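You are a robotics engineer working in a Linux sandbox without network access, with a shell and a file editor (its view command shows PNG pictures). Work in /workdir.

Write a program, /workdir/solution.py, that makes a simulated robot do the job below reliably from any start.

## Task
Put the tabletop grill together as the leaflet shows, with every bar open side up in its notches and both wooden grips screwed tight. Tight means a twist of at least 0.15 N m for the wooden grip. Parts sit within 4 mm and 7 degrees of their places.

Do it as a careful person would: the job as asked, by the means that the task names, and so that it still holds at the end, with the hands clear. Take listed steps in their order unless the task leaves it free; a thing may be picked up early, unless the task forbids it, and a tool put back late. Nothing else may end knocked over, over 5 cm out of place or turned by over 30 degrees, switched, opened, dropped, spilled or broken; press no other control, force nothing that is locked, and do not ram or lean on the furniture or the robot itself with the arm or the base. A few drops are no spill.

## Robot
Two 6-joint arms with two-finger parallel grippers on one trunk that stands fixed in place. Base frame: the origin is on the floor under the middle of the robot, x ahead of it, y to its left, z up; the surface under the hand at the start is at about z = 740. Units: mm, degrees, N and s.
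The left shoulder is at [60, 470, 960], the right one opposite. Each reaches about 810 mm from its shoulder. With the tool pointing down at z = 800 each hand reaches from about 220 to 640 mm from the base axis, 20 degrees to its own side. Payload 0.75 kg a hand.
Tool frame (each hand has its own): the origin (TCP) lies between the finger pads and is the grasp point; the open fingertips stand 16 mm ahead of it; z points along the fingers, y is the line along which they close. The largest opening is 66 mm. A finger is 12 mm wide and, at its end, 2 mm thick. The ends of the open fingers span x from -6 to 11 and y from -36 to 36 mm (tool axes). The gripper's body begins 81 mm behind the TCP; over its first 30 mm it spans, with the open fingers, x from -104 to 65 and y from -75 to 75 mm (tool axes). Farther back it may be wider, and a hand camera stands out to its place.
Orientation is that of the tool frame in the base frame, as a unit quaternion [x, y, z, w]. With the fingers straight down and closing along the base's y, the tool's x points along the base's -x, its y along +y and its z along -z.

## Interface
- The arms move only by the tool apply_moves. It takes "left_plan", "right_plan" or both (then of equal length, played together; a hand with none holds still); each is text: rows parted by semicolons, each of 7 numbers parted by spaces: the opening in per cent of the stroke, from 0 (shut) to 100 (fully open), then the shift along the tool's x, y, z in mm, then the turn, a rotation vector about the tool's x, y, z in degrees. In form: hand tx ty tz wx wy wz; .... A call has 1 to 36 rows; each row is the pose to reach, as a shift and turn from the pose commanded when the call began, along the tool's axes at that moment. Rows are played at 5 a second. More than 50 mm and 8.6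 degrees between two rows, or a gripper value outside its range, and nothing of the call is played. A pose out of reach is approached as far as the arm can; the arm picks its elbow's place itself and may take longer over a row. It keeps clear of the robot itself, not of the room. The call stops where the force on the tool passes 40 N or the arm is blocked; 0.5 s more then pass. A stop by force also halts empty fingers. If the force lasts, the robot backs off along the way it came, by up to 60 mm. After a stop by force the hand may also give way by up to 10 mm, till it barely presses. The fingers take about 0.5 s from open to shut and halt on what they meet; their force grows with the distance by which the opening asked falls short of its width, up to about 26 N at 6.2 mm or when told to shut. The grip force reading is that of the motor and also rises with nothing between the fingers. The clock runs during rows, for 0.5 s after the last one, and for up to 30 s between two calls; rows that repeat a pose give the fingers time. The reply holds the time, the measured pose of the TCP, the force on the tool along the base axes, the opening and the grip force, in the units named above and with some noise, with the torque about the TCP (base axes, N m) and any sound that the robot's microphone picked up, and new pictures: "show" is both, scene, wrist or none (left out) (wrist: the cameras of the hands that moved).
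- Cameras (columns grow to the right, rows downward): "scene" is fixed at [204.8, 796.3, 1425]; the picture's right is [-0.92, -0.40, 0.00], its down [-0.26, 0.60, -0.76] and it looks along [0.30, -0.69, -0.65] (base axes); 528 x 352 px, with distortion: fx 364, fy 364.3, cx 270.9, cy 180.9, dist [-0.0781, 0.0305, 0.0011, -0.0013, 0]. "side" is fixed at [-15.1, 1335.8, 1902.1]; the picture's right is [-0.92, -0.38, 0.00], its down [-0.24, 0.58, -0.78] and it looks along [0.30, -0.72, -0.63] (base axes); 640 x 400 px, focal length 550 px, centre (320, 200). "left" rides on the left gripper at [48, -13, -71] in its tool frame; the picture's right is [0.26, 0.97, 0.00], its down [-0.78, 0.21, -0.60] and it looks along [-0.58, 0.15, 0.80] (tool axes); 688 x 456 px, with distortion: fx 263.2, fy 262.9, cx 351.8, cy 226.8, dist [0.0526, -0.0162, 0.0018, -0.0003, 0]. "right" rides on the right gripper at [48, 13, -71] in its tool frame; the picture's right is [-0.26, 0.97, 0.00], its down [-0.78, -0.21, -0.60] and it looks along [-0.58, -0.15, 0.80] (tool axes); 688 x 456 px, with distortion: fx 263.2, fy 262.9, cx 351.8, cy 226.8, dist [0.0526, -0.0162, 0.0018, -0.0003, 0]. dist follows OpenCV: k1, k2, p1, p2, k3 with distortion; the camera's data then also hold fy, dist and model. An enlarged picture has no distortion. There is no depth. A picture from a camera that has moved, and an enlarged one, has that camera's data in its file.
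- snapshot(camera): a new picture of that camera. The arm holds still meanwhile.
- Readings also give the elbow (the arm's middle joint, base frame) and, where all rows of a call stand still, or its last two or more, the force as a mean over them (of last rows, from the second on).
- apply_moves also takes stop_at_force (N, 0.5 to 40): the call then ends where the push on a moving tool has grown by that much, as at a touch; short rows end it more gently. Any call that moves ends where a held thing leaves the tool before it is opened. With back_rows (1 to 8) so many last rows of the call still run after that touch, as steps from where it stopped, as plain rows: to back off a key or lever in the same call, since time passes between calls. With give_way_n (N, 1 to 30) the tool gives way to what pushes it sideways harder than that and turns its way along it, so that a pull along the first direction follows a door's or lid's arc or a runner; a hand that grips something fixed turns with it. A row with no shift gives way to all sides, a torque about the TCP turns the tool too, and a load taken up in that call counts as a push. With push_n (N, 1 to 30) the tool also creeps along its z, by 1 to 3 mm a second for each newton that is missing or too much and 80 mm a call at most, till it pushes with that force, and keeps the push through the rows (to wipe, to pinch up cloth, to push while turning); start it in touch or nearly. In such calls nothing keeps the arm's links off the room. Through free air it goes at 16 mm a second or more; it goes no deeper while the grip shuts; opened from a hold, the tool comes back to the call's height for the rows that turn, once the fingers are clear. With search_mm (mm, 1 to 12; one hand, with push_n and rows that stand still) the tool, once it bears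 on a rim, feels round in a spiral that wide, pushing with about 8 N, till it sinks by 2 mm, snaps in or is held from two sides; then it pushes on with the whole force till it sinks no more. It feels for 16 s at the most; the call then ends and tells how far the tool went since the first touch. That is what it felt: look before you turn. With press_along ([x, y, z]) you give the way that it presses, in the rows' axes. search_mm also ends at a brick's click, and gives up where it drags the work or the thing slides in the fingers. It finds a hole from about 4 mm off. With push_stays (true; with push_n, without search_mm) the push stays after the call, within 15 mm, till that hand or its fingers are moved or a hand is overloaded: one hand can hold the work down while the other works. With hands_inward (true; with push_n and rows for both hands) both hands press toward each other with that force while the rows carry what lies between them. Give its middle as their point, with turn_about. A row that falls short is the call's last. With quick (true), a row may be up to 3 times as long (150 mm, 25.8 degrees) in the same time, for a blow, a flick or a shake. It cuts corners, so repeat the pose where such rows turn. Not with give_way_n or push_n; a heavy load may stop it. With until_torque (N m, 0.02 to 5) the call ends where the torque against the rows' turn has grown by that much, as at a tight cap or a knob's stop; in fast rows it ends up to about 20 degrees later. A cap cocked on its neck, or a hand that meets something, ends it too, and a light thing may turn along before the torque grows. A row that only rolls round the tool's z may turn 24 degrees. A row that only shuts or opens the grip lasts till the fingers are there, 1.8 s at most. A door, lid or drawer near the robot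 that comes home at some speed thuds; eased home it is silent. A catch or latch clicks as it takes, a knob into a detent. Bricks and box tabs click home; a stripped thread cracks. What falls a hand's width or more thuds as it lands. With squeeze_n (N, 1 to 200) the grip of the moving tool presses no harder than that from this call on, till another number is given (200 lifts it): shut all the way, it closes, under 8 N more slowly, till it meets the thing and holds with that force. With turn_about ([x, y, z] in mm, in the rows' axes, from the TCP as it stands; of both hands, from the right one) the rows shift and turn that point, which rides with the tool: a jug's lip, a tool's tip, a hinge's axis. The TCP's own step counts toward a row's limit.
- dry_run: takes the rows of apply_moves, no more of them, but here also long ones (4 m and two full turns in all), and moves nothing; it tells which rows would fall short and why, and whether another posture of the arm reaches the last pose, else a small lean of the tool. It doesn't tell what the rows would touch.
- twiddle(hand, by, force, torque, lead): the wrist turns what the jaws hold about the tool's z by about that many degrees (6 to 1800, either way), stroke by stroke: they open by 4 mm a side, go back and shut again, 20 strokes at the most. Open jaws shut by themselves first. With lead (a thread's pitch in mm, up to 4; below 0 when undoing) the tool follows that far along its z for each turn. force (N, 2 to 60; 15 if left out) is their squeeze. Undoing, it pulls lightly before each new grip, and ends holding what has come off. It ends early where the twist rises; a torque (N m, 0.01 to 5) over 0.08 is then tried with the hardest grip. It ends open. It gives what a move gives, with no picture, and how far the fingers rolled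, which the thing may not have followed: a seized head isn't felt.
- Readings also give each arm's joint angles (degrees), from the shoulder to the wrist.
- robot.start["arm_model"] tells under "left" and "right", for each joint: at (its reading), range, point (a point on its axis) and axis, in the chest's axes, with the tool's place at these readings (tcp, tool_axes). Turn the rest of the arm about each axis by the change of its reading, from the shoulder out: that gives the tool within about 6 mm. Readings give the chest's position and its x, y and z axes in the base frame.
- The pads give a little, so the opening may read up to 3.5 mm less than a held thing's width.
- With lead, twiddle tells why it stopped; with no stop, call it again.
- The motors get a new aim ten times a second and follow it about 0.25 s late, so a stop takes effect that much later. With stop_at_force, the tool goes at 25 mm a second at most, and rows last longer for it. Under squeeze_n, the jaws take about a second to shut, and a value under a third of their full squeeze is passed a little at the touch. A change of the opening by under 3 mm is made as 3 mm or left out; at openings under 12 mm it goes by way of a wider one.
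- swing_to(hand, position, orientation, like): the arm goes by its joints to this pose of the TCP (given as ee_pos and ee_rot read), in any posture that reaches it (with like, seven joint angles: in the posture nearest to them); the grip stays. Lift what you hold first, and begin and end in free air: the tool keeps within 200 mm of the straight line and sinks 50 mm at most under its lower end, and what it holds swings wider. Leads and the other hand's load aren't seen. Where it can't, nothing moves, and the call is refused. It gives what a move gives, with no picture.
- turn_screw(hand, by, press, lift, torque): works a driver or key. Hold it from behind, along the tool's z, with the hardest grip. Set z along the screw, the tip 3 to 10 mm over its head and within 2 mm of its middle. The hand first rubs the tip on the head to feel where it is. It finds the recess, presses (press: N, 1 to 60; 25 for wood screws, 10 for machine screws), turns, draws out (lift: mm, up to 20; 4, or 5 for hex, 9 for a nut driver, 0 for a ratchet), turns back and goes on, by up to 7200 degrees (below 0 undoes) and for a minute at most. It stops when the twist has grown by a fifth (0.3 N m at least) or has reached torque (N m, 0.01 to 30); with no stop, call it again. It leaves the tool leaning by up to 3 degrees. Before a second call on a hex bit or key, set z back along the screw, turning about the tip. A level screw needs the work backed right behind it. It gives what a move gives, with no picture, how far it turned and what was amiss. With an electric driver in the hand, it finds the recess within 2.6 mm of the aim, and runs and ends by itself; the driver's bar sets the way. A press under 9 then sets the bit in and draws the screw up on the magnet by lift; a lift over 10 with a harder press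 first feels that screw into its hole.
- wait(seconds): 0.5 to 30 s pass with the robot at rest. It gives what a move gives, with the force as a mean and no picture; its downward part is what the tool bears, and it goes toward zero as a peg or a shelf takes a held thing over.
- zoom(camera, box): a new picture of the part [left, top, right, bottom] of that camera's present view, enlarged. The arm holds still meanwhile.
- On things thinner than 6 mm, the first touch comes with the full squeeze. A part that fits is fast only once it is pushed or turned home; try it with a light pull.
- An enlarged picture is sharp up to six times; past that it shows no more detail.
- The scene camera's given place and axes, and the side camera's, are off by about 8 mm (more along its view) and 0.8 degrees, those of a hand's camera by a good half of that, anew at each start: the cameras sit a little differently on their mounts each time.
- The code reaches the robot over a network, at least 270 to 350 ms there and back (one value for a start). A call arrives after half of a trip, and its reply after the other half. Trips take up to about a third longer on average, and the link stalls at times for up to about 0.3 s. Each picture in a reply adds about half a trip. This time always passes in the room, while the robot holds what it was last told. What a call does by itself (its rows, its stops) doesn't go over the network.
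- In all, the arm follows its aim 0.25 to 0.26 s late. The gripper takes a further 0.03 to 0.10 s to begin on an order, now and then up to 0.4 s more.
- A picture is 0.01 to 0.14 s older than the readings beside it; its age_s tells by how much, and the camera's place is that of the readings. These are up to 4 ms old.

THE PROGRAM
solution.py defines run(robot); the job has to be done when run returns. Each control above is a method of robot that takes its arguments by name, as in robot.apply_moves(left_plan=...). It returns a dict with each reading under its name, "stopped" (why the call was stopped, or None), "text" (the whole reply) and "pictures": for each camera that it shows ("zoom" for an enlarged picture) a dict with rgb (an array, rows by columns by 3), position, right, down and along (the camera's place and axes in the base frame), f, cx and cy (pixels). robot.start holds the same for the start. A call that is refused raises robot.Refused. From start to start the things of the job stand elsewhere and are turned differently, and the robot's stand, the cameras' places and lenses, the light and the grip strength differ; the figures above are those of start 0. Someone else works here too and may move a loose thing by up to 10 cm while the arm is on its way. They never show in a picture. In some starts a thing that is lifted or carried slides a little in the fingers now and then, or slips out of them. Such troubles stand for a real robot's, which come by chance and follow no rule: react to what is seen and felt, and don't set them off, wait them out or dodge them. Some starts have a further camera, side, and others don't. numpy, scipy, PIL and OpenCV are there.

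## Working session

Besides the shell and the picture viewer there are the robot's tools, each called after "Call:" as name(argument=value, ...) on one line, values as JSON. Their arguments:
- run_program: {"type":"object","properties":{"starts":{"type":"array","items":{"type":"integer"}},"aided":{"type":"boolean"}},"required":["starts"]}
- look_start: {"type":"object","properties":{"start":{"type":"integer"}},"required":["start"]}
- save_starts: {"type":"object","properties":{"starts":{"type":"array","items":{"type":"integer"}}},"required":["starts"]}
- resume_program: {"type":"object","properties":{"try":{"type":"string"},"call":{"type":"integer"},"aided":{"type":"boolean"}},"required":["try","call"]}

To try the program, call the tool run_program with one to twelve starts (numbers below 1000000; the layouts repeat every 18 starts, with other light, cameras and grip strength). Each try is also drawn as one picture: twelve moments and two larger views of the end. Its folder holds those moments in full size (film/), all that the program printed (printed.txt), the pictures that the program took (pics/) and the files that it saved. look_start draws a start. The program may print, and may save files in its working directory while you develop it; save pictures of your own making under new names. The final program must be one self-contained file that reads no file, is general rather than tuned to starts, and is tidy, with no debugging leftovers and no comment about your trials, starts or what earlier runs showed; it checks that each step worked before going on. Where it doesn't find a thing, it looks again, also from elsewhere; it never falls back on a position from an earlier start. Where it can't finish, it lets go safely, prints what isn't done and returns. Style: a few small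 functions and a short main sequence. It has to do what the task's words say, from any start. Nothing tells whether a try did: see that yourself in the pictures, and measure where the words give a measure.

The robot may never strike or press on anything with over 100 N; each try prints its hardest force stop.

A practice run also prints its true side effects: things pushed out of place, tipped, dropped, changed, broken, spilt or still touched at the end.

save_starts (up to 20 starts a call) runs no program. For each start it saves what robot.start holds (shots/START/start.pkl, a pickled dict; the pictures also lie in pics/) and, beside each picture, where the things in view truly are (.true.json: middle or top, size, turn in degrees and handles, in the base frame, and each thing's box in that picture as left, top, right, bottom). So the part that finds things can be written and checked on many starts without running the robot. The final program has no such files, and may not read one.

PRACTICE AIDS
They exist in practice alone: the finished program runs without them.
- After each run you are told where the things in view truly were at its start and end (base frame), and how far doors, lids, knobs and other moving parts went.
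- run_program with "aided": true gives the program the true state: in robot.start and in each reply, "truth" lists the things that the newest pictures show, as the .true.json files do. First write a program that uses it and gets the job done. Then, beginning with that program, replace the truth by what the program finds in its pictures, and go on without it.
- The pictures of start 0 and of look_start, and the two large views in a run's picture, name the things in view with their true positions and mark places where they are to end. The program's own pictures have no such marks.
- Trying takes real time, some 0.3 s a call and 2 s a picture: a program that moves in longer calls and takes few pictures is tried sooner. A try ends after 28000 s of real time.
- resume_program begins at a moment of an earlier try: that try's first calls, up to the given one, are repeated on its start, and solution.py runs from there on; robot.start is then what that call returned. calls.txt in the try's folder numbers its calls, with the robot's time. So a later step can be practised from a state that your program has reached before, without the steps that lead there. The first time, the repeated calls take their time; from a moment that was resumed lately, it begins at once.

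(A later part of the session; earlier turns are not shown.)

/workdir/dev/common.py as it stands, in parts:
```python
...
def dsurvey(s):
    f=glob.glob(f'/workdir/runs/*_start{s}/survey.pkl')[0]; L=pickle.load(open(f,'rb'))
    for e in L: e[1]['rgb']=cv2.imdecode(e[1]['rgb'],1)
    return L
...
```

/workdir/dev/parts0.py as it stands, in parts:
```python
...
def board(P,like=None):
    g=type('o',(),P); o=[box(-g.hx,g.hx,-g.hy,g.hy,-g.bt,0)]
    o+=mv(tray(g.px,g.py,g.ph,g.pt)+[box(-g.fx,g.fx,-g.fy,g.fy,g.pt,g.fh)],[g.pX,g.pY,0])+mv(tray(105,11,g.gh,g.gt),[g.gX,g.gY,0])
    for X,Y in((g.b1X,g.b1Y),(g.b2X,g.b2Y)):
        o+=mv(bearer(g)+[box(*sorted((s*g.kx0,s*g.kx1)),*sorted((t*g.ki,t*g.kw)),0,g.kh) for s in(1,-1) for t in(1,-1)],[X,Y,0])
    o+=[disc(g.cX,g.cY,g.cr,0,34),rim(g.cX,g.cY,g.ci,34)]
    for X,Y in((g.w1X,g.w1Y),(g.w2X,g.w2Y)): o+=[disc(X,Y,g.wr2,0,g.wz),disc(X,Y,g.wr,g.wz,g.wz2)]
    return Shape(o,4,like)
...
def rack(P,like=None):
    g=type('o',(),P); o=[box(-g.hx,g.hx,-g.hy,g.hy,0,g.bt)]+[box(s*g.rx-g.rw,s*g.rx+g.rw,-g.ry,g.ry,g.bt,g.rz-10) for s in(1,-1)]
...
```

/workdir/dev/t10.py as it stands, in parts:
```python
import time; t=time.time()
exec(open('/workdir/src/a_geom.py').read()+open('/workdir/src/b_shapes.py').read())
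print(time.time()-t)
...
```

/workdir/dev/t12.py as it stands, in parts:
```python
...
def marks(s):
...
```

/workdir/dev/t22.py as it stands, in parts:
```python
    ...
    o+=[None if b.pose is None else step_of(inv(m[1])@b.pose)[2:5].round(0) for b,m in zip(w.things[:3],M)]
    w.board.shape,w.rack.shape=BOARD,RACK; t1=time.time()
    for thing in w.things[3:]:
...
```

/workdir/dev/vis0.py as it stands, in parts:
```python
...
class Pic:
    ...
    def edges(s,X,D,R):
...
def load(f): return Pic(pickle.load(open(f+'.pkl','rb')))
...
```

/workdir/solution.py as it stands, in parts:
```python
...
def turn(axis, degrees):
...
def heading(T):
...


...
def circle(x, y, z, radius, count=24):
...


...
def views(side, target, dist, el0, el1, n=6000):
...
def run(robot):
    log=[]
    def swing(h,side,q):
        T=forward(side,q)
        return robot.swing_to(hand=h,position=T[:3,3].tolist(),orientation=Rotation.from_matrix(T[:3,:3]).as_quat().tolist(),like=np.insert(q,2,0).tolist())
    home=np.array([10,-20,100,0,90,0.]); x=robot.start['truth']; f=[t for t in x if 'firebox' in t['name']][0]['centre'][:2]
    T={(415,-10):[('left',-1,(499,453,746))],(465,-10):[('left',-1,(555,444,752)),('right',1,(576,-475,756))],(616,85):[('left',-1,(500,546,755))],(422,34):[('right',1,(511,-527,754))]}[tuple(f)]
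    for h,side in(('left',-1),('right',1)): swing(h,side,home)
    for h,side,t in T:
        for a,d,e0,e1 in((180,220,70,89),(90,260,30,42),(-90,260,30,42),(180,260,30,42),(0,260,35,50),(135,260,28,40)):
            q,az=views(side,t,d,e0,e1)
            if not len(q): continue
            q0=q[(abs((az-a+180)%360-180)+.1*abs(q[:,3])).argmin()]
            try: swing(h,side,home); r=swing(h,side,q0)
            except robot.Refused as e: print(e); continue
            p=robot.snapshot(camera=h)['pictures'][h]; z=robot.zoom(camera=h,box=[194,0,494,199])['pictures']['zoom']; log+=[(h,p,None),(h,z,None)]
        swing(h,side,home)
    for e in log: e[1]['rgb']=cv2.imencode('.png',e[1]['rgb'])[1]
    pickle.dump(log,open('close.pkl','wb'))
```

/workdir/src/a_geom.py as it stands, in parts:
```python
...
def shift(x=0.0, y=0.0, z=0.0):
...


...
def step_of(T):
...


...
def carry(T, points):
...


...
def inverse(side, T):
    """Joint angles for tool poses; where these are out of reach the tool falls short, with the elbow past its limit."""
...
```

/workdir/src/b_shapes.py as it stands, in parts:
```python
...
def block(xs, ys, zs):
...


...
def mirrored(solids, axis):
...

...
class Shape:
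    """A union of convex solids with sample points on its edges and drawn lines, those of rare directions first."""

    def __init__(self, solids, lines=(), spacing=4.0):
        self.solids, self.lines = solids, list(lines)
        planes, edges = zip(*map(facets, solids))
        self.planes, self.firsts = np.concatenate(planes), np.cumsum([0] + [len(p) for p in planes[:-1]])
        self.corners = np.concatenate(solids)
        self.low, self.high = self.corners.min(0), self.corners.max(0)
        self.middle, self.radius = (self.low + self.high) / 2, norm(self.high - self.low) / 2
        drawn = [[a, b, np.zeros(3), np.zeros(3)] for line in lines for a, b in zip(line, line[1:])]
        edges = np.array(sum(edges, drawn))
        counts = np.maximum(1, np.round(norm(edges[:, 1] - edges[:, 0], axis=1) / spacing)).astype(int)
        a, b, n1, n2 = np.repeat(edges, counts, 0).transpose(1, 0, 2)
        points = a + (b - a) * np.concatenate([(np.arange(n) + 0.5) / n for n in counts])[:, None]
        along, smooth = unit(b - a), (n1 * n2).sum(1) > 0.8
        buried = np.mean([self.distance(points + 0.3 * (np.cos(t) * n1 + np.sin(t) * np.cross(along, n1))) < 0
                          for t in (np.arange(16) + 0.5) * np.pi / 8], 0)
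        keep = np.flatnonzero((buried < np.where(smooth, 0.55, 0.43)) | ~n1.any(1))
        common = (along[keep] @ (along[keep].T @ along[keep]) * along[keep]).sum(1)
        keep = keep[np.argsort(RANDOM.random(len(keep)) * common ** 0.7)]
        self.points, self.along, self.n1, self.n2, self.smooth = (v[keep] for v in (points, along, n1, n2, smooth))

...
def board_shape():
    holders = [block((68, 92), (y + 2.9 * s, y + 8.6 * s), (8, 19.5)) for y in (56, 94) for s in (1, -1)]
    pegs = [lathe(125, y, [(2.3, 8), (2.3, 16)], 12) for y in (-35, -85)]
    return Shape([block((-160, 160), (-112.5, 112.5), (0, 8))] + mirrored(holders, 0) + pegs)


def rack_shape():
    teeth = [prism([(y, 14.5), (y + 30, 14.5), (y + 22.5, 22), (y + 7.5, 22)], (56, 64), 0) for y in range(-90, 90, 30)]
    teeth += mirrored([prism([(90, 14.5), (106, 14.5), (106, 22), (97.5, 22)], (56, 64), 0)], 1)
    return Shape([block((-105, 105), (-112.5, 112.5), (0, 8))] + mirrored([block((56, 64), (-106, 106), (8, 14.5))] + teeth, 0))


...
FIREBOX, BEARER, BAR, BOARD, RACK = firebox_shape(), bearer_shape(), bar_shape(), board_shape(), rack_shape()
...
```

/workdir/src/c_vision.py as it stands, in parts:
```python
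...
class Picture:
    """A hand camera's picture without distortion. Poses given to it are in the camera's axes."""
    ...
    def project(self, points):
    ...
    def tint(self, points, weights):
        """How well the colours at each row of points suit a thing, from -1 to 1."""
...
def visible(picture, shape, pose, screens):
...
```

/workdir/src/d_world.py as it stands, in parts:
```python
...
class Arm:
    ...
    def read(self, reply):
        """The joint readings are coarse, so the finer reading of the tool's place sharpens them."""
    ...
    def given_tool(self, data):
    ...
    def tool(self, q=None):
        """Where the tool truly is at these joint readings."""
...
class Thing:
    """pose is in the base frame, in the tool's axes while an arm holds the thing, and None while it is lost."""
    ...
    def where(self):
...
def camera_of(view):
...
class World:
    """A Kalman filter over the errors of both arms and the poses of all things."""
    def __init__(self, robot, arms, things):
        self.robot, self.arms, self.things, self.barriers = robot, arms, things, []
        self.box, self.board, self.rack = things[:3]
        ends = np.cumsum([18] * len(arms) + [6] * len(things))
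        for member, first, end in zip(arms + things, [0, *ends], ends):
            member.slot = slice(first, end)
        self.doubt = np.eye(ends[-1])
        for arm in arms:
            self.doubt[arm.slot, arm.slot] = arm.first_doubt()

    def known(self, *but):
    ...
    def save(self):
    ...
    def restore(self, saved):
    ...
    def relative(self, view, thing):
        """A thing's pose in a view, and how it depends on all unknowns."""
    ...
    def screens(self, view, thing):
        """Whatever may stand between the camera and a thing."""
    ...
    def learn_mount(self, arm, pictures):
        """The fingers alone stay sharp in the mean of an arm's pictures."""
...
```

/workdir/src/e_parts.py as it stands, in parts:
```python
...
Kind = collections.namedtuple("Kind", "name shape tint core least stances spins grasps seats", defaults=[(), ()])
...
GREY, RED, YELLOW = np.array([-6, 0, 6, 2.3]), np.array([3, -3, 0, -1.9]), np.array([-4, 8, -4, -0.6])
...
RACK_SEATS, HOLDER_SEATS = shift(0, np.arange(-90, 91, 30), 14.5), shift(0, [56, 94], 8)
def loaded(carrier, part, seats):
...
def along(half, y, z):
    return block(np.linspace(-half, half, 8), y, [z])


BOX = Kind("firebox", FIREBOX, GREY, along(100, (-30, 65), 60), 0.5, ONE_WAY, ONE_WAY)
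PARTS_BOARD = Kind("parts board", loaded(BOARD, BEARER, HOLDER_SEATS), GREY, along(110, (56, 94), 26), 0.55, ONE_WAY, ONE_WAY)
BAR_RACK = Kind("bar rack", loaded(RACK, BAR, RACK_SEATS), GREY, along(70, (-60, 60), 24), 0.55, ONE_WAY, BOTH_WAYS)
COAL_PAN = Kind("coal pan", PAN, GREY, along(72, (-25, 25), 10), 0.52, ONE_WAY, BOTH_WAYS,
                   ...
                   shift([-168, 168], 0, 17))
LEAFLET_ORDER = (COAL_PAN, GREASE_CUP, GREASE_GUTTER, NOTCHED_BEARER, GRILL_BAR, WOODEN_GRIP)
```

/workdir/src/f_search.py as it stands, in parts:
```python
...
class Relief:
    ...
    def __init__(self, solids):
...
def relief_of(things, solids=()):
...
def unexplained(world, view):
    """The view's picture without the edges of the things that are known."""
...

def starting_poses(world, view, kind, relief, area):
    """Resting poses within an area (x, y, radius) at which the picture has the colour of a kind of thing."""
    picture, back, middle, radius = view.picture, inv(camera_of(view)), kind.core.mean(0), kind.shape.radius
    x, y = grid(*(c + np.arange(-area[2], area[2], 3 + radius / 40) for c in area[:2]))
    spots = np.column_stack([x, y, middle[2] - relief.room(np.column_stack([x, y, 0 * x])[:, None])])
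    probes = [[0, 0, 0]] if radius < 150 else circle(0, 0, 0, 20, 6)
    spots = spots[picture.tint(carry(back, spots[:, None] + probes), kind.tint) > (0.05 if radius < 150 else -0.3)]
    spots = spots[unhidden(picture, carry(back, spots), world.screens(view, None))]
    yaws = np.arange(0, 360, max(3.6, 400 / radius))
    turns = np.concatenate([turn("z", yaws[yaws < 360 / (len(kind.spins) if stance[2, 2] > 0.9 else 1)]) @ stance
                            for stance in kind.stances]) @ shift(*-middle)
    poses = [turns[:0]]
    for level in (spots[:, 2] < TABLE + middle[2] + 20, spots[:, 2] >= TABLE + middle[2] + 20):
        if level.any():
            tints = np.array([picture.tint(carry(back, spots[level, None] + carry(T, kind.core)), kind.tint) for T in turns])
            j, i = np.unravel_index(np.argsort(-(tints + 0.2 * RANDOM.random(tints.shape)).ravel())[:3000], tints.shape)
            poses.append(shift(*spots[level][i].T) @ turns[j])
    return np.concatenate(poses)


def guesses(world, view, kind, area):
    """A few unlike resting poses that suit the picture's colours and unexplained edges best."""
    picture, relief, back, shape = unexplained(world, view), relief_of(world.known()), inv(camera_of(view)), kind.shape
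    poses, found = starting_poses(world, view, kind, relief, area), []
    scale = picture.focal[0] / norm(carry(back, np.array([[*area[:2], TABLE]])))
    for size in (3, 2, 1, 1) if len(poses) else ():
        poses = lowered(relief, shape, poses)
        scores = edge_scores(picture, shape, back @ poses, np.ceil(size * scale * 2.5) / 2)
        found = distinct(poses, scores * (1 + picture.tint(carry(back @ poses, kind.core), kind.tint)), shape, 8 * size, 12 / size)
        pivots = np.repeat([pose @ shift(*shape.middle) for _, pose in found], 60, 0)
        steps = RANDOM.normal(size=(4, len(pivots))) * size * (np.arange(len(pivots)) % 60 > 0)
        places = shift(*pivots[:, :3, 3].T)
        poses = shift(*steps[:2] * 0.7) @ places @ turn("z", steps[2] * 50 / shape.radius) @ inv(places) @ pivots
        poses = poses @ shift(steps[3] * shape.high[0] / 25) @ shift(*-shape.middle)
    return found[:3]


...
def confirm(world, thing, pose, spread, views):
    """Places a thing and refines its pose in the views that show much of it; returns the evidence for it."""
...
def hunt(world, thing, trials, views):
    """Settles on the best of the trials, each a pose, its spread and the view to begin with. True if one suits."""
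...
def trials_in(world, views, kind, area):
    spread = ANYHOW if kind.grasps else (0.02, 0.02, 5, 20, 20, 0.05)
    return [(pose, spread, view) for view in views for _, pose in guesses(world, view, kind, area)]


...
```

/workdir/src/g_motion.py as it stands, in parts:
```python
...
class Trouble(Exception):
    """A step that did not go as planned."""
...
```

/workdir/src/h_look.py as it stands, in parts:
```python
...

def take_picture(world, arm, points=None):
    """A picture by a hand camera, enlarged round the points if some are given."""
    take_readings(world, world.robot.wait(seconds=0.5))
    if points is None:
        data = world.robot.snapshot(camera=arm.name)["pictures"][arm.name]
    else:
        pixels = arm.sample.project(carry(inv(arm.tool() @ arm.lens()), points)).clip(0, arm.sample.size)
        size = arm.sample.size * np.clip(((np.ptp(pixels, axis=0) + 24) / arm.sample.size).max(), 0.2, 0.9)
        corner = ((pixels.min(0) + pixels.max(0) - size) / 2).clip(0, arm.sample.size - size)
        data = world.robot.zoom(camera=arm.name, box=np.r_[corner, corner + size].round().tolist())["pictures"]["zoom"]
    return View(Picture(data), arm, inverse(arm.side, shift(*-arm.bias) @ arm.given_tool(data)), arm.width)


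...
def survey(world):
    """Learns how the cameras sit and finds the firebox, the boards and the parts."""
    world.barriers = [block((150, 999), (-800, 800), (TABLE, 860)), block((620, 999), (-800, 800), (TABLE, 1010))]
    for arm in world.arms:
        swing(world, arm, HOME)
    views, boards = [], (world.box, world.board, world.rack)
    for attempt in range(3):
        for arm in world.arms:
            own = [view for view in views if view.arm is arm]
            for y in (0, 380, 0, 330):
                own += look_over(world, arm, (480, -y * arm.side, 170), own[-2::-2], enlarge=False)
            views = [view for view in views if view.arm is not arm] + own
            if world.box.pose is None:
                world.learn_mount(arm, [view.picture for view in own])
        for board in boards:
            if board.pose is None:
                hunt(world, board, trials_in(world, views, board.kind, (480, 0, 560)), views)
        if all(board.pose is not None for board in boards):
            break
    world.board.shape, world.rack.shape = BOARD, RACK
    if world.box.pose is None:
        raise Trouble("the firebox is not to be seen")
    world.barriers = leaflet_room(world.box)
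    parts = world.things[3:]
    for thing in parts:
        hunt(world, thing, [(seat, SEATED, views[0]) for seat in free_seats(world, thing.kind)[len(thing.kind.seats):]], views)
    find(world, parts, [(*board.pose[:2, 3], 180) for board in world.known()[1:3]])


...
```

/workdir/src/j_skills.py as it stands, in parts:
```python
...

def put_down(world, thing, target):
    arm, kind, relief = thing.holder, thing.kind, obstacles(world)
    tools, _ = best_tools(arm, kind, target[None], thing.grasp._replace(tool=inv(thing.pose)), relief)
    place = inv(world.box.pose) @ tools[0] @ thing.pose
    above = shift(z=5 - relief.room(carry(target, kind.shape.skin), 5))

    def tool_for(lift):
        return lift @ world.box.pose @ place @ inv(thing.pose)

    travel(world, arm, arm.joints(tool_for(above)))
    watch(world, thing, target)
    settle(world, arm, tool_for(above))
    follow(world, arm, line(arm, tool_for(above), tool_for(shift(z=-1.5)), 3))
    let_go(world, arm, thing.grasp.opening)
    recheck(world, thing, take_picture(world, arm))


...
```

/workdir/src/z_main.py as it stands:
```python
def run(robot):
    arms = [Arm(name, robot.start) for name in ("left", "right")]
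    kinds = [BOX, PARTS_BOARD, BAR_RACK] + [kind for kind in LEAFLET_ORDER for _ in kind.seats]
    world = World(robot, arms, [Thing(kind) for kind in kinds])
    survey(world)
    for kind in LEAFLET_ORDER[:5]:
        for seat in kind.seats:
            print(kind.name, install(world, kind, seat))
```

```bash
cd /workdir; python3 - <<'EOF'
p='/workdir/src/b_shapes.py'; s=open(p).read()
s=s.replace("def __init__(self, solids, lines=(), spacing=4.0):","def __init__(self, solids, lines=(), spacing=4.0, outlined=None):").replace("edges = np.array(sum(edges, drawn))","edges = np.array(sum(edges[:outlined], drawn))")
s=s.replace("+ mirrored(holders, 0) + pegs)","+ mirrored(holders, 0) + pegs, outlined=1)").replace("    return Shape([block((-105, 105), (-112.5, 112.5), (0, 8))] + mirrored([block((56, 64), (-106, 106), (8, 14.5))] + teeth, 0))","    rails = mirrored([block((56, 64), (-106, 106), (8, 14.5))] + teeth, 0)\n    return Shape([block((-105, 105), (-112.5, 112.5), (0, 8))] + rails, outlined=1)")
open(p,'w').write(s)
p='/workdir/src/e_parts.py'; s=open(p).read()
s=s.replace('''Kind("parts board", loaded(BOARD, BEARER, HOLDER_SEATS), GREY, along(110, (56, 94), 26), 0.55,''','''Kind("parts board", BOARD, GREY, along(110, (56, 94), 26), 0.4,''')
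s=s.replace('''Kind("bar rack", loaded(RACK, BAR, RACK_SEATS), GREY, along(70, (-60, 60), 24), 0.55,''','''Kind("bar rack", RACK, GREY, along(70, (-60, 60), 24), 0.4,''')
s=s.replace("LEAFLET_ORDER =",'''AS_SOUGHT = {BOARD: loaded(BOARD, BEARER, HOLDER_SEATS), RACK: loaded(RACK, BAR, RACK_SEATS)}
LEAFLET_ORDER =''')
s=s.replace("    return block(np.linspace(-half, half, 8), y, [z])","    return block(np.linspace(-half, half, 8 // len(y)), y, [z])")
open(p,'w').write(s)
p='/workdir/src/f_search.py'; s=open(p).read()
s=s.replace('''            tints = np.array([picture.tint(carry(back, spots[level, None] + carry(T, kind.core)), kind.tint) for T in turns])
''','''            tints = np.array([contrast(picture, kind, back @ shift(*spots[level].T) @ T) for T in turns])
''')
s=s.replace('''def starting_poses(''','''def contrast(picture, kind, poses):
    """How much the colour inside a thing at each pose suits it, and that round it does not."""
    middle, half = kind.core.mean(0), np.ptp(kind.core, axis=0) / 2 + 12 + kind.shape.radius / 6
    rim = middle + half * np.delete(block((-1, 0, 1), (-1, 0, 1), [0]), 4, 0)
    return picture.tint(carry(poses, kind.core), kind.tint) - 0.5 * picture.tint(carry(poses, rim), kind.tint)


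def starting_poses(''')
s=s.replace('''    picture, relief, back, shape = unexplained(world, view), relief_of(world.known()), inv(camera_of(view)), kind.shape
''','''    picture, back, shape = unexplained(world, view), inv(camera_of(view)), AS_SOUGHT.get(kind.shape, kind.shape)
    relief = relief_of(world.known() if kind.grasps else [])
''')
s=s.replace("(0.02, 0.02, 5, 20, 20, 0.05)","(0.02, 0.02, 2, 8, 8, 0.05)")
open(p,'w').write(s)
p='/workdir/src/h_look.py'; s=open(p).read()
s=s.replace("    world.board.shape, world.rack.shape = BOARD, RACK\n",""); open(p,'w').write(s)
EOF
cd dev; export OMP_NUM_THREADS=1 OPENBLAS_NUM_THREADS=1; (timeout 560 python3 t22.py 0 & timeout 560 python3 t22.py 1; wait) 2>&1 | tail -30
```

```text
0 True True [-0. -1.  4.] [-0. -1. -4.] [179.   5.  -4.] [('bar', 7), ('bearer', 2)] 30 2
1 True True [ 0. -2. -5.] [171.  25. 664.] None [] 32 0
3 True True [-0.  1.  5.] [ 0.  6. -1.] [-180.    3.   -0.] [('bar', 6), ('bearer', 2)] 29 2
2 True True [ 0. -0. -0.] [-0. -2. -0.] [-180.   -1.    1.] [('bar', 7), ('bearer', 2)] 33 2
5 True True [ 0.  1. -1.] [ 1. -1. -1.] [180.   0.  -1.] [('bar', 7), ('bearer', 2)] 32 2
4 True True [ 0. -1.  0.] [-0. -2.  0.] [-180.   -4.   -0.] [('bar', 7), ('bearer', 2)] 31 2
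7 True True [0. 2. 3.] [ 0. -4. -4.] [-1. -3. -3.] [('bar', 7), ('bearer', 2)] 30 2
6 True True [ 0. -1.  3.] [ 0. -1.  2.] [180.  -1.   4.] [('bar', 7), ('bearer', 2)] 29 2
9 True True [-0. -0.  3.] [0. 1. 0.] [180.   4.   0.] [('bar', 6), ('bearer', 2)] 31 2
8 True True [ 0. -0.  0.] [ 0.  2. -1.] [-180.   -1.    1.] [('bar', 7), ('bearer', 2)] 30 2
10 True True [ 0. -2.  1.] [0. 2. 1.] [180.   2.   3.] [('bar', 7), ('bearer', 2)] 30 1
13 True True [-0. -1.  1.] [-0.  0.  1.] [0. 0. 1.] [('bar', 7), ('bearer', 2)] 32 2
14 True True [ 1.  3. -2.] [ 1. -1.  2.] [-179.   -7.   -2.] [('bar', 7), ('bearer', 2)] 29 2
15 True True [0. 1. 2.] [-0.  1. -1.] [-180.    0.   -1.] [('bar', 6), ('bearer', 2)] 29 2
17 True True [ 1. -0. -4.] [-0. -4. -0.] [-0. -5.  3.] [('bar', 7), ('bearer', 2)] 30 2
16 True True [-0.  3.  3.] [ 0.  5. -3.] [-179.    2.   -2.] [('bar', 7), ('bearer', 2)] 33 2
```

```bash
cd /workdir/dev; cat > t24.py <<'EOF'
exec(open("t22.py").read().split("for s in STARTS")[0])
for s in STARTS[int(sys.argv[1])::2]:
    L=dsurvey(s); st=pickle.load(open(f'../shots/{s}/start.pkl','rb')); arms=[Arm(h,st) for h in('left','right')]
    for a in arms: a.q=HOME.copy()
    w=World(None,arms,[Thing(k) for k in [BOX, PARTS_BOARD, BAR_RACK]]); V=[]; M=marks(s); o=f'{s}'
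    for a in arms:
        ps=[e[1] for e in L if e[0]==a.name]; vs=[View(Picture(p),a,inverse(a.side,shift(*-a.bias)@a.given_tool(p)),66) for p in [ps[i] for i in(0,4,2,5)]]; V+=vs; w.learn_mount(a,[v.picture for v in vs])
    for b,m in zip(w.things[:3],M):
        S=w.save(); R=[]
        for v in V:
          for sc,pose in guesses(w,v,b.kind,(480,0,560)):
            e=confirm(w,b,pose,(0.02, 0.02, 2, 8, 8, 0.05),[v]+[u for u in V if u is not v]); g=step_of(inv(m[1])@b.pose); F=[f for f in (w.fit(u,b,SLACK) for u in V) if f and f.count>.35*len(b.shape.points)*.7]
            R.append((norm(g[3:])<12 and (abs(g[2])<5 or b is w.rack and abs(g[2])>175),round(e),round(float(sc),2),round(float(np.mean([f.quality for f in F] or 0)),2),len(F),round(norm(g[3:])))); w.restore(S)
        T=sorted([r[1:] for r in R if r[0]])[::-1]; F=sorted([r[1:] for r in R if not r[0]])[::-1]
        o+=f' | {len(T)} T {T[:1]} F {F[:1]}'
        if b is w.box: hunt(w,b,trials_in(w,V,b.kind,(480,0,560)),V)
    print(o,flush=True)
EOF
export OMP_NUM_THREADS=1 OPENBLAS_NUM_THREADS=1; (timeout 560 python3 t24.py 0 & timeout 560 python3 t24.py 1; wait) 2>&1 | tail -30 | tr -d '[],'
```

```text
1 | 19 T (1865 0.65 0.71 6 4) F (0 0.7 0.49 7 34) | 2 T (363 0.36 0.76 4 5) F (488 0.33 0.67 7 663) | 16 T (830 0.77 0.91 7 5) F (415 0.73 0.68 6 33)
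0 | 16 T (1531 0.72 0.65 6 2) F (0 0.6 0.47 7 31) | 6 T (756 0.51 0.81 7 3) F (246 0.45 0.48 6 47) | 12 T (276 0.89 0.65 4 4) F (602 0.39 0.71 7 650)
3 | 18 T (1147 0.46 0.62 7 3) F (0 0.69 0.44 7 16) | 5 T (626 0.51 0.76 7 6) F (213 0.33 0.51 7 566) | 12 T (260 0.8 0.73 4 4) F (34 0.26 0.28 3 991)
2 | 21 T (1766 0.67 0.7 7 2) F (0 0.3 0.18 4 435) | 7 T (570 0.89 0.74 6 2) F (353 0.56 0.56 6 47) | 18 T (429 0.67 0.83 6 2) F (36 0.22 0.44 1 925)
5 | 18 T (1738 0.72 0.73 7 1) F (0 0.42 0.33 5 305) | 10 T (693 0.47 0.75 6 2) F (194 0.6 0.64 3 471) | 9 T (263 0.81 0.86 3 3) F (0 0.42 0.33 3 997)
4 | 16 T (1567 0.99 0.64 7 1) F (0 0.58 0.47 6 34) | 8 T (575 0.92 0.74 6 2) F (258 0.51 0.7 6 675) | 18 T (433 0.97 0.84 6 5) F (0 0.29 0.28 5 531)
7 | 13 T (1271 0.53 0.7 6 2) F (755 0.67 0.64 6 14) | 4 T (596 0.55 0.7 6 5) F (156 0.47 0.64 5 658) | 9 T (284 0.8 0.8 5 3) F (0 0.42 0.31 3 995)
6 | 19 T (1634 0.46 0.7 7 3) F (0 0.46 0.42 7 36) | 7 T (527 0.5 0.76 6 2) F (394 0.68 0.74 7 676) | 18 T (595 0.79 0.9 7 5) F (298 0.34 0.6 6 652)
9 | 17 T (2013 0.61 0.71 6 3) F (725 0.4 0.59 6 17) | 12 T (537 0.76 0.72 5 1) F (424 0.43 0.64 7 681) | 16 T (598 0.81 0.85 7 3) F (291 0.36 0.59 6 675)
8 | 17 T (1717 1.04 0.66 7 3) F (0 0.7 0.5 8 40) | 12 T (702 0.53 0.72 7 2) F (205 0.44 0.5 6 117) | 12 T (323 0.87 0.86 4 2) F (345 0.37 0.56 7 676)
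10 | 18 T (1481 1.02 0.65 7 1) F (0 0.36 0.37 6 396) | 13 T (698 0.51 0.79 7 2) F (390 0.51 0.56 7 44) | 8 T (292 0.93 0.73 4 3) F (583 0.46 0.71 7 686)
13 | 21 T (2085 0.7 0.74 7 3) F (0 0.51 0.29 5 456) | 7 T (461 0.52 0.76 5 2) F (409 0.51 0.62 7 676) | 17 T (785 0.78 0.88 7 1) F (479 0.86 0.75 7 36)
14 | 10 T (1178 0.83 0.65 7 2) F (841 0.67 0.54 7 16) | 4 T (416 0.92 0.84 3 1) F (402 0.46 0.58 7 663) | 19 T (694 0.75 0.77 7 7) F (356 0.75 0.54 7 22)
15 | 21 T (2149 0.6 0.69 7 4) F (0 0.46 0.32 5 333) | 6 T (451 0.39 0.7 6 3) F (272 0.32 0.58 7 684) | 17 T (398 0.83 0.81 7 2) F (37 0.27 0.42 3 816)
17 | 17 T (1629 0.93 0.72 6 2) F (0 0.42 0.41 4 341) | 7 T (610 0.68 0.69 7 4) F (161 0.56 0.58 4 669) | 7 T (272 0.81 0.84 4 4) F (217 0.76 0.68 4 24)
16 | 20 T (1780 0.85 0.71 6 2) F (691 0.72 0.57 6 19) | 7 T (491 0.41 0.7 6 5) F (174 0.56 0.61 5 678) | 12 T (353 1.0 0.87 5 1) F (0 0.88 0.75 4 46)
```

```bash
cd /workdir; python3 - <<'EOF'
p='/workdir/src/f_search.py'; s=open(p).read()
s=s.replace('''    return [(pose, spread, view) for view in views for _, pose in guesses(world, view, kind, area)]
''','''    found = [(score, pose, view) for view in views for score, pose in guesses(world, view, kind, area)]
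    found.sort(key=lambda guess: -guess[0])
    return [(pose, spread, view) for score, pose, view in found[:10] if score > 0.6 * found[0][0]]
''')
open(p,'w').write(s)
p='/workdir/src/d_world.py'; s=open(p).read()
s=s.replace("self.box, self.board, self.rack = things[:3]","self.box, self.rack, self.board = things[:3]"); open(p,'w').write(s)
p='/workdir/src/h_look.py'; s=open(p).read()
s=s.replace("(world.box, world.board, world.rack)","world.things[:3]"); open(p,'w').write(s)
p='/workdir/src/z_main.py'; s=open(p).read()
s=s.replace("[BOX, PARTS_BOARD, BAR_RACK]","[BOX, BAR_RACK, PARTS_BOARD]"); open(p,'w').write(s)
p='/workdir/dev/t22.py'; s=open(p).read()
s=s.replace("[BOX, PARTS_BOARD, BAR_RACK]","[BOX, BAR_RACK, PARTS_BOARD]").replace("M=marks(s);","M=[marks(s)[i] for i in (0,2,1)];").replace("w.board.shape,w.rack.shape=BOARD,RACK; ",""); open(p,'w').write(s)
EOF
cd dev; export OMP_NUM_THREADS=1 OPENBLAS_NUM_THREADS=1; (timeout 560 python3 t22.py 0 & timeout 560 python3 t22.py 1; wait) 2>&1 | tail -30
```

```text
0 True True [ 0. -2.  1.] [179.   5.  -1.] None [('bar', 6)] 26 1
1 True True [-0. -1. -4.] [180.  -5.   0.] [ -9. 386. 340.] [('bar', 7)] 26 3
3 True True [ 0. -4.  2.] [-179.   -2.    3.] [0. 3. 4.] [('bar', 6), ('bearer', 2)] 26 2
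2 True True [ 0. -3. -0.] [ 0. -2.  4.] [-0. -1.  2.] [('bar', 7), ('bearer', 2)] 29 2
5 True True [ 0. -1. -1.] [180.  -1.   1.] [ 1. -1.  1.] [('bar', 7), ('bearer', 2)] 30 2
4 True True [ 0. -2.  0.] [-180.   -4.   -0.] [-0. -2.  1.] [('bar', 7), ('bearer', 2)] 28 3
7 True True [0. 3. 3.] [-1. -3. -2.] [-0. -4. -3.] [('bar', 7), ('bearer', 2)] 27 2
6 True True [ 0. -1.  3.] [180.  -1.   4.] [ 0. -1.  3.] [('bar', 7), ('bearer', 2)] 27 2
9 True True [-0. -0.  3.] [180.   3.  -0.] [0. 0. 0.] [('bar', 6), ('bearer', 2)] 28 3
8 True True [ 0. -2.  0.] [-180.   -1.    2.] [0. 2. 1.] [('bar', 7), ('bearer', 2)] 29 2
10 True True [ 0. -3.  1.] [180.   2.   4.] [1. 3. 3.] [('bar', 7), ('bearer', 2)] 25 1
13 True True [-0. -2.  1.] [ 0. -0.  1.] [-0.  0.  1.] [('bar', 7), ('bearer', 2)] 28 2
14 True True [ 1.  3. -2.] [-179.   -7.   -1.] [ 1. -1.  1.] [('bar', 7), ('bearer', 2)] 23 2
15 True True [ 0. -1.  3.] [-180.    1.    1.] [-0.  3. -0.] [('bar', 6), ('bearer', 2)] 24 2
16 True True [-0.  3.  2.] [-180.    1.   -3.] [ 0.  4. -3.] [('bar', 7), ('bearer', 2)] 25 2
17 True True [ 0.  2. -3.] [-0. -4. -0.] [-0. -4. -3.] [('bar', 7), ('bearer', 2)] 23 1
```

```bash
cd /workdir; cat > dev/hooks.py <<'EOF'


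# ======== development hooks
import pickle, time, traceback, os
np.set_printoptions(precision=2, suppress=True, linewidth=200)
LOG = open("log.txt", "w"); MOVES = []; STATE = {"n": 0, "t": 0, "pic": 0, "world": None, "cpu": time.process_time()}
def log(*a):
    print(f"[{STATE['n']:4d} {STATE['t']:5.0f}]", *a, file=LOG, flush=True)
def nm(t): return t.kind.name.split()[-1] + str(STATE["world"].things.index(t))
def rel(t):
    w = STATE["world"]
    if t.pose is None: return "lost"
    P = t.where(); c = carry(P, t.shape.middle[None])[0]
    s = f"c={c.round(1)} yaw={heading(P):.1f} tilt={np.degrees(np.arccos(min(1, P[2, 2]))):.1f}"
    if len(t.kind.seats) and w.box.pose is not None:
        st = step_of(inv(w.box.pose @ t.kind.seats[:, None] @ t.kind.spins).reshape(-1, 4, 4) @ P); k = (norm(st[:, 3:], axis=1) + norm(st[:, :3], axis=1) * .1).argmin()
        if norm(st[k, 3:]) < 60: s += f" seat{k // len(t.kind.spins)} {st[k]}"
    return s
class Spy:
    def __init__(self, robot): self.robot = robot; self.start = robot.start; self.Refused = robot.Refused
    def __getattr__(self, name):
        f = getattr(self.robot, name)
        def call(**k):
            r = f(**k); STATE["n"] += 1; STATE["t"] = r.get("time", STATE["t"]); STATE["last"] = r
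            if r.get("stopped"): log("STOPPED", name, r["stopped"])
            extra = [l for l in r["text"].splitlines() if l.strip() and not l.startswith(("time", "left_", "right_", "chest", "left joints", "right joints"))]
            if extra and name not in ("snapshot", "zoom"): log("  text", name, extra)
            if "truth" in r and r["truth"]: STATE["truth"] = r["truth"]
            return r
        return call
def wrap(name, before=None, after=None):
    f = globals()[name]
    def g(*a, **k):
        c = before(*a, **k) if before else None
        r = f(*a, **k)
        if after: after(r, c, *a, **k)
        return r
    globals()[name] = g
def draw(world, view, tag):
    pic = view.picture; im = np.ascontiguousarray((255 * (pic.rgb / 255.) ** (1 / 1.4)).astype(np.uint8))
    for t in world.known():
        M = world.relative(view, t)[0]
        for u in pic.project(carry(M, t.shape.points[visible(pic, t.shape, M, world.screens(view, t))])):
            cv2.circle(im, tuple(int(v) for v in np.round(u * 16)), 10, (0, 255, 255) if t.kind.grasps else (0, 255, 0), -1, cv2.LINE_AA, 4)
    cv2.putText(im, f"{view_id(view)} {view.arm.name} {tag}", (4, im.shape[0] - 8), 0, .6, (255, 255, 0), 2)
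    cv2.imwrite(f"v{view_id(view):04d}.jpg", im[..., ::-1], [cv2.IMWRITE_JPEG_QUALITY, 88])
def view_id(view): return view.picture.__dict__.setdefault("n", STATE["n"])
wrap("take_picture", after=lambda r, c, *a, **k: view_id(r))
_fit = World.fit; FITS = {}
def fit_(self, view, thing, spread):
    f = _fit(self, view, thing, spread)
    if f: FITS[thing] = (f, step_of(inv(self.relative(view, thing)[0] @ shift(*thing.shape.middle)) @ f.pose @ shift(*thing.shape.middle)))
    return f
World.fit = fit_
def observed(r, c, world, view, *a):
    log("  see", view_id(view), view.arm.name, f"f{view.picture.focal[0]:.0f}", " ".join(f"{nm(t)}{'' if t in r else '!'}:{f.count}/{f.quality:.2f}/{norm(g[3:]):.1f}" for t, (f, g) in FITS.items() if f.count > 25))
    for t in world.known():
        if t.holder: log("    held", nm(t), step_of(t.pose @ t.grasp.tool), rel(t), "sd", np.sqrt(world.doubt[t.slot, t.slot].diagonal()))
    draw(world, view, "")
wrap("observe", lambda *a: FITS.clear(), observed)
wrap("hunt", after=lambda r, c, w, t, trials, views: (len(trials) and log("  hunt", nm(t), len(trials), rel(t)), r and t.kind.grasps and draw(w, views[-1], "hunt")))
def followed(r, c, w, arm, path, **k):
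    MOVES.append((arm.name, c[0], np.array(path), c[1], c[2], arm.q.copy(), bool(arm.held), STATE["last"][arm.name + "_ft_force"]))
    e = step_of(inv(arm.tool(path[-1])) @ arm.tool()); log("    move", arm.name, len(path), "err", arm.tool(path[-1])[:3, :3] @ e[3:], f"{norm(e[:3]):.2f}", "dq", arm.q - path[-1], "F", STATE["last"][arm.name + "_ft_force"], "w", arm.width)
wrap("follow", lambda w, arm, path, **k: (arm.q.copy(), arm.sag.copy(), arm.aim.copy()), followed)
wrap("route", after=lambda r, c, w, t, goal: log("route", nm(t), f"{r.cost:.1f}", r.arm.name, step_of(turn("y", 180) @ r.grasp.tool @ shift(4, 0, 16)).round(0), "goal" if np.allclose(r.target, goal) else ("relay", r.target[:3, 3].round(), r.target[2, 2].round(1))))
wrap("pick", lambda w, t, *a: log("pick", nm(t), rel(t)), lambda r, c, w, t, arm, *a: log("picked w", arm.width, step_of(t.pose @ t.grasp.tool)))
wrap("put_down", lambda w, t, *a: log("put_down", nm(t)), lambda r, c, w, t, *a: log("put", nm(t), rel(t)))
wrap("let_go", lambda w, arm, *a: arm.held and log("let_go", rel(arm.held)))
wrap("survey", lambda w: STATE.update(world=w), lambda r, c, w: ([log("FOUND", nm(t), rel(t)) for t in w.things], [log(a.name, a.errors) for a in w.arms]))
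_trouble = Trouble.__init__
def trouble_(self, *a): _trouble(self, *a); log("TROUBLE", *a)
Trouble.__init__ = trouble_
_run = run
def run(robot):
    try: _run(Spy(robot))
    except Exception: log(traceback.format_exc()); raise
    finally:
        pickle.dump(MOVES, open("moves.pkl", "wb")); w = STATE["world"]
        for t in w.things: log("END", nm(t), rel(t))
        log("cpu", time.process_time() - STATE["cpu"])
EOF
cat > dev/mk.sh <<'EOF'
#!/bin/bash
# mk.sh [extra files]: solution.py = sources + extras
cd /workdir; cat src/[a-z]_*.py "$@" > solution.py; python3 -c "
import ast;ast.parse(open('/workdir/solution.py').read())"; python3 -m pyflakes solution.py 2>/dev/null | head; wc -l solution.py
EOF
chmod +x dev/mk.sh; dev/mk.sh dev/hooks.py; python3 -c "import solution"
```

```text
1415 solution.py
```

```bash
cd /workdir; wc -l src/*.py dev/hooks.py
```

```text
  126 src/a_geom.py
  166 src/b_shapes.py
  139 src/c_vision.py
  187 src/d_world.py
   53 src/e_parts.py
  170 src/f_search.py
  136 src/g_motion.py
  134 src/h_look.py
   90 src/i_plan.py
  125 src/j_skills.py
    8 src/z_main.py
   81 dev/hooks.py
 1415 total
```

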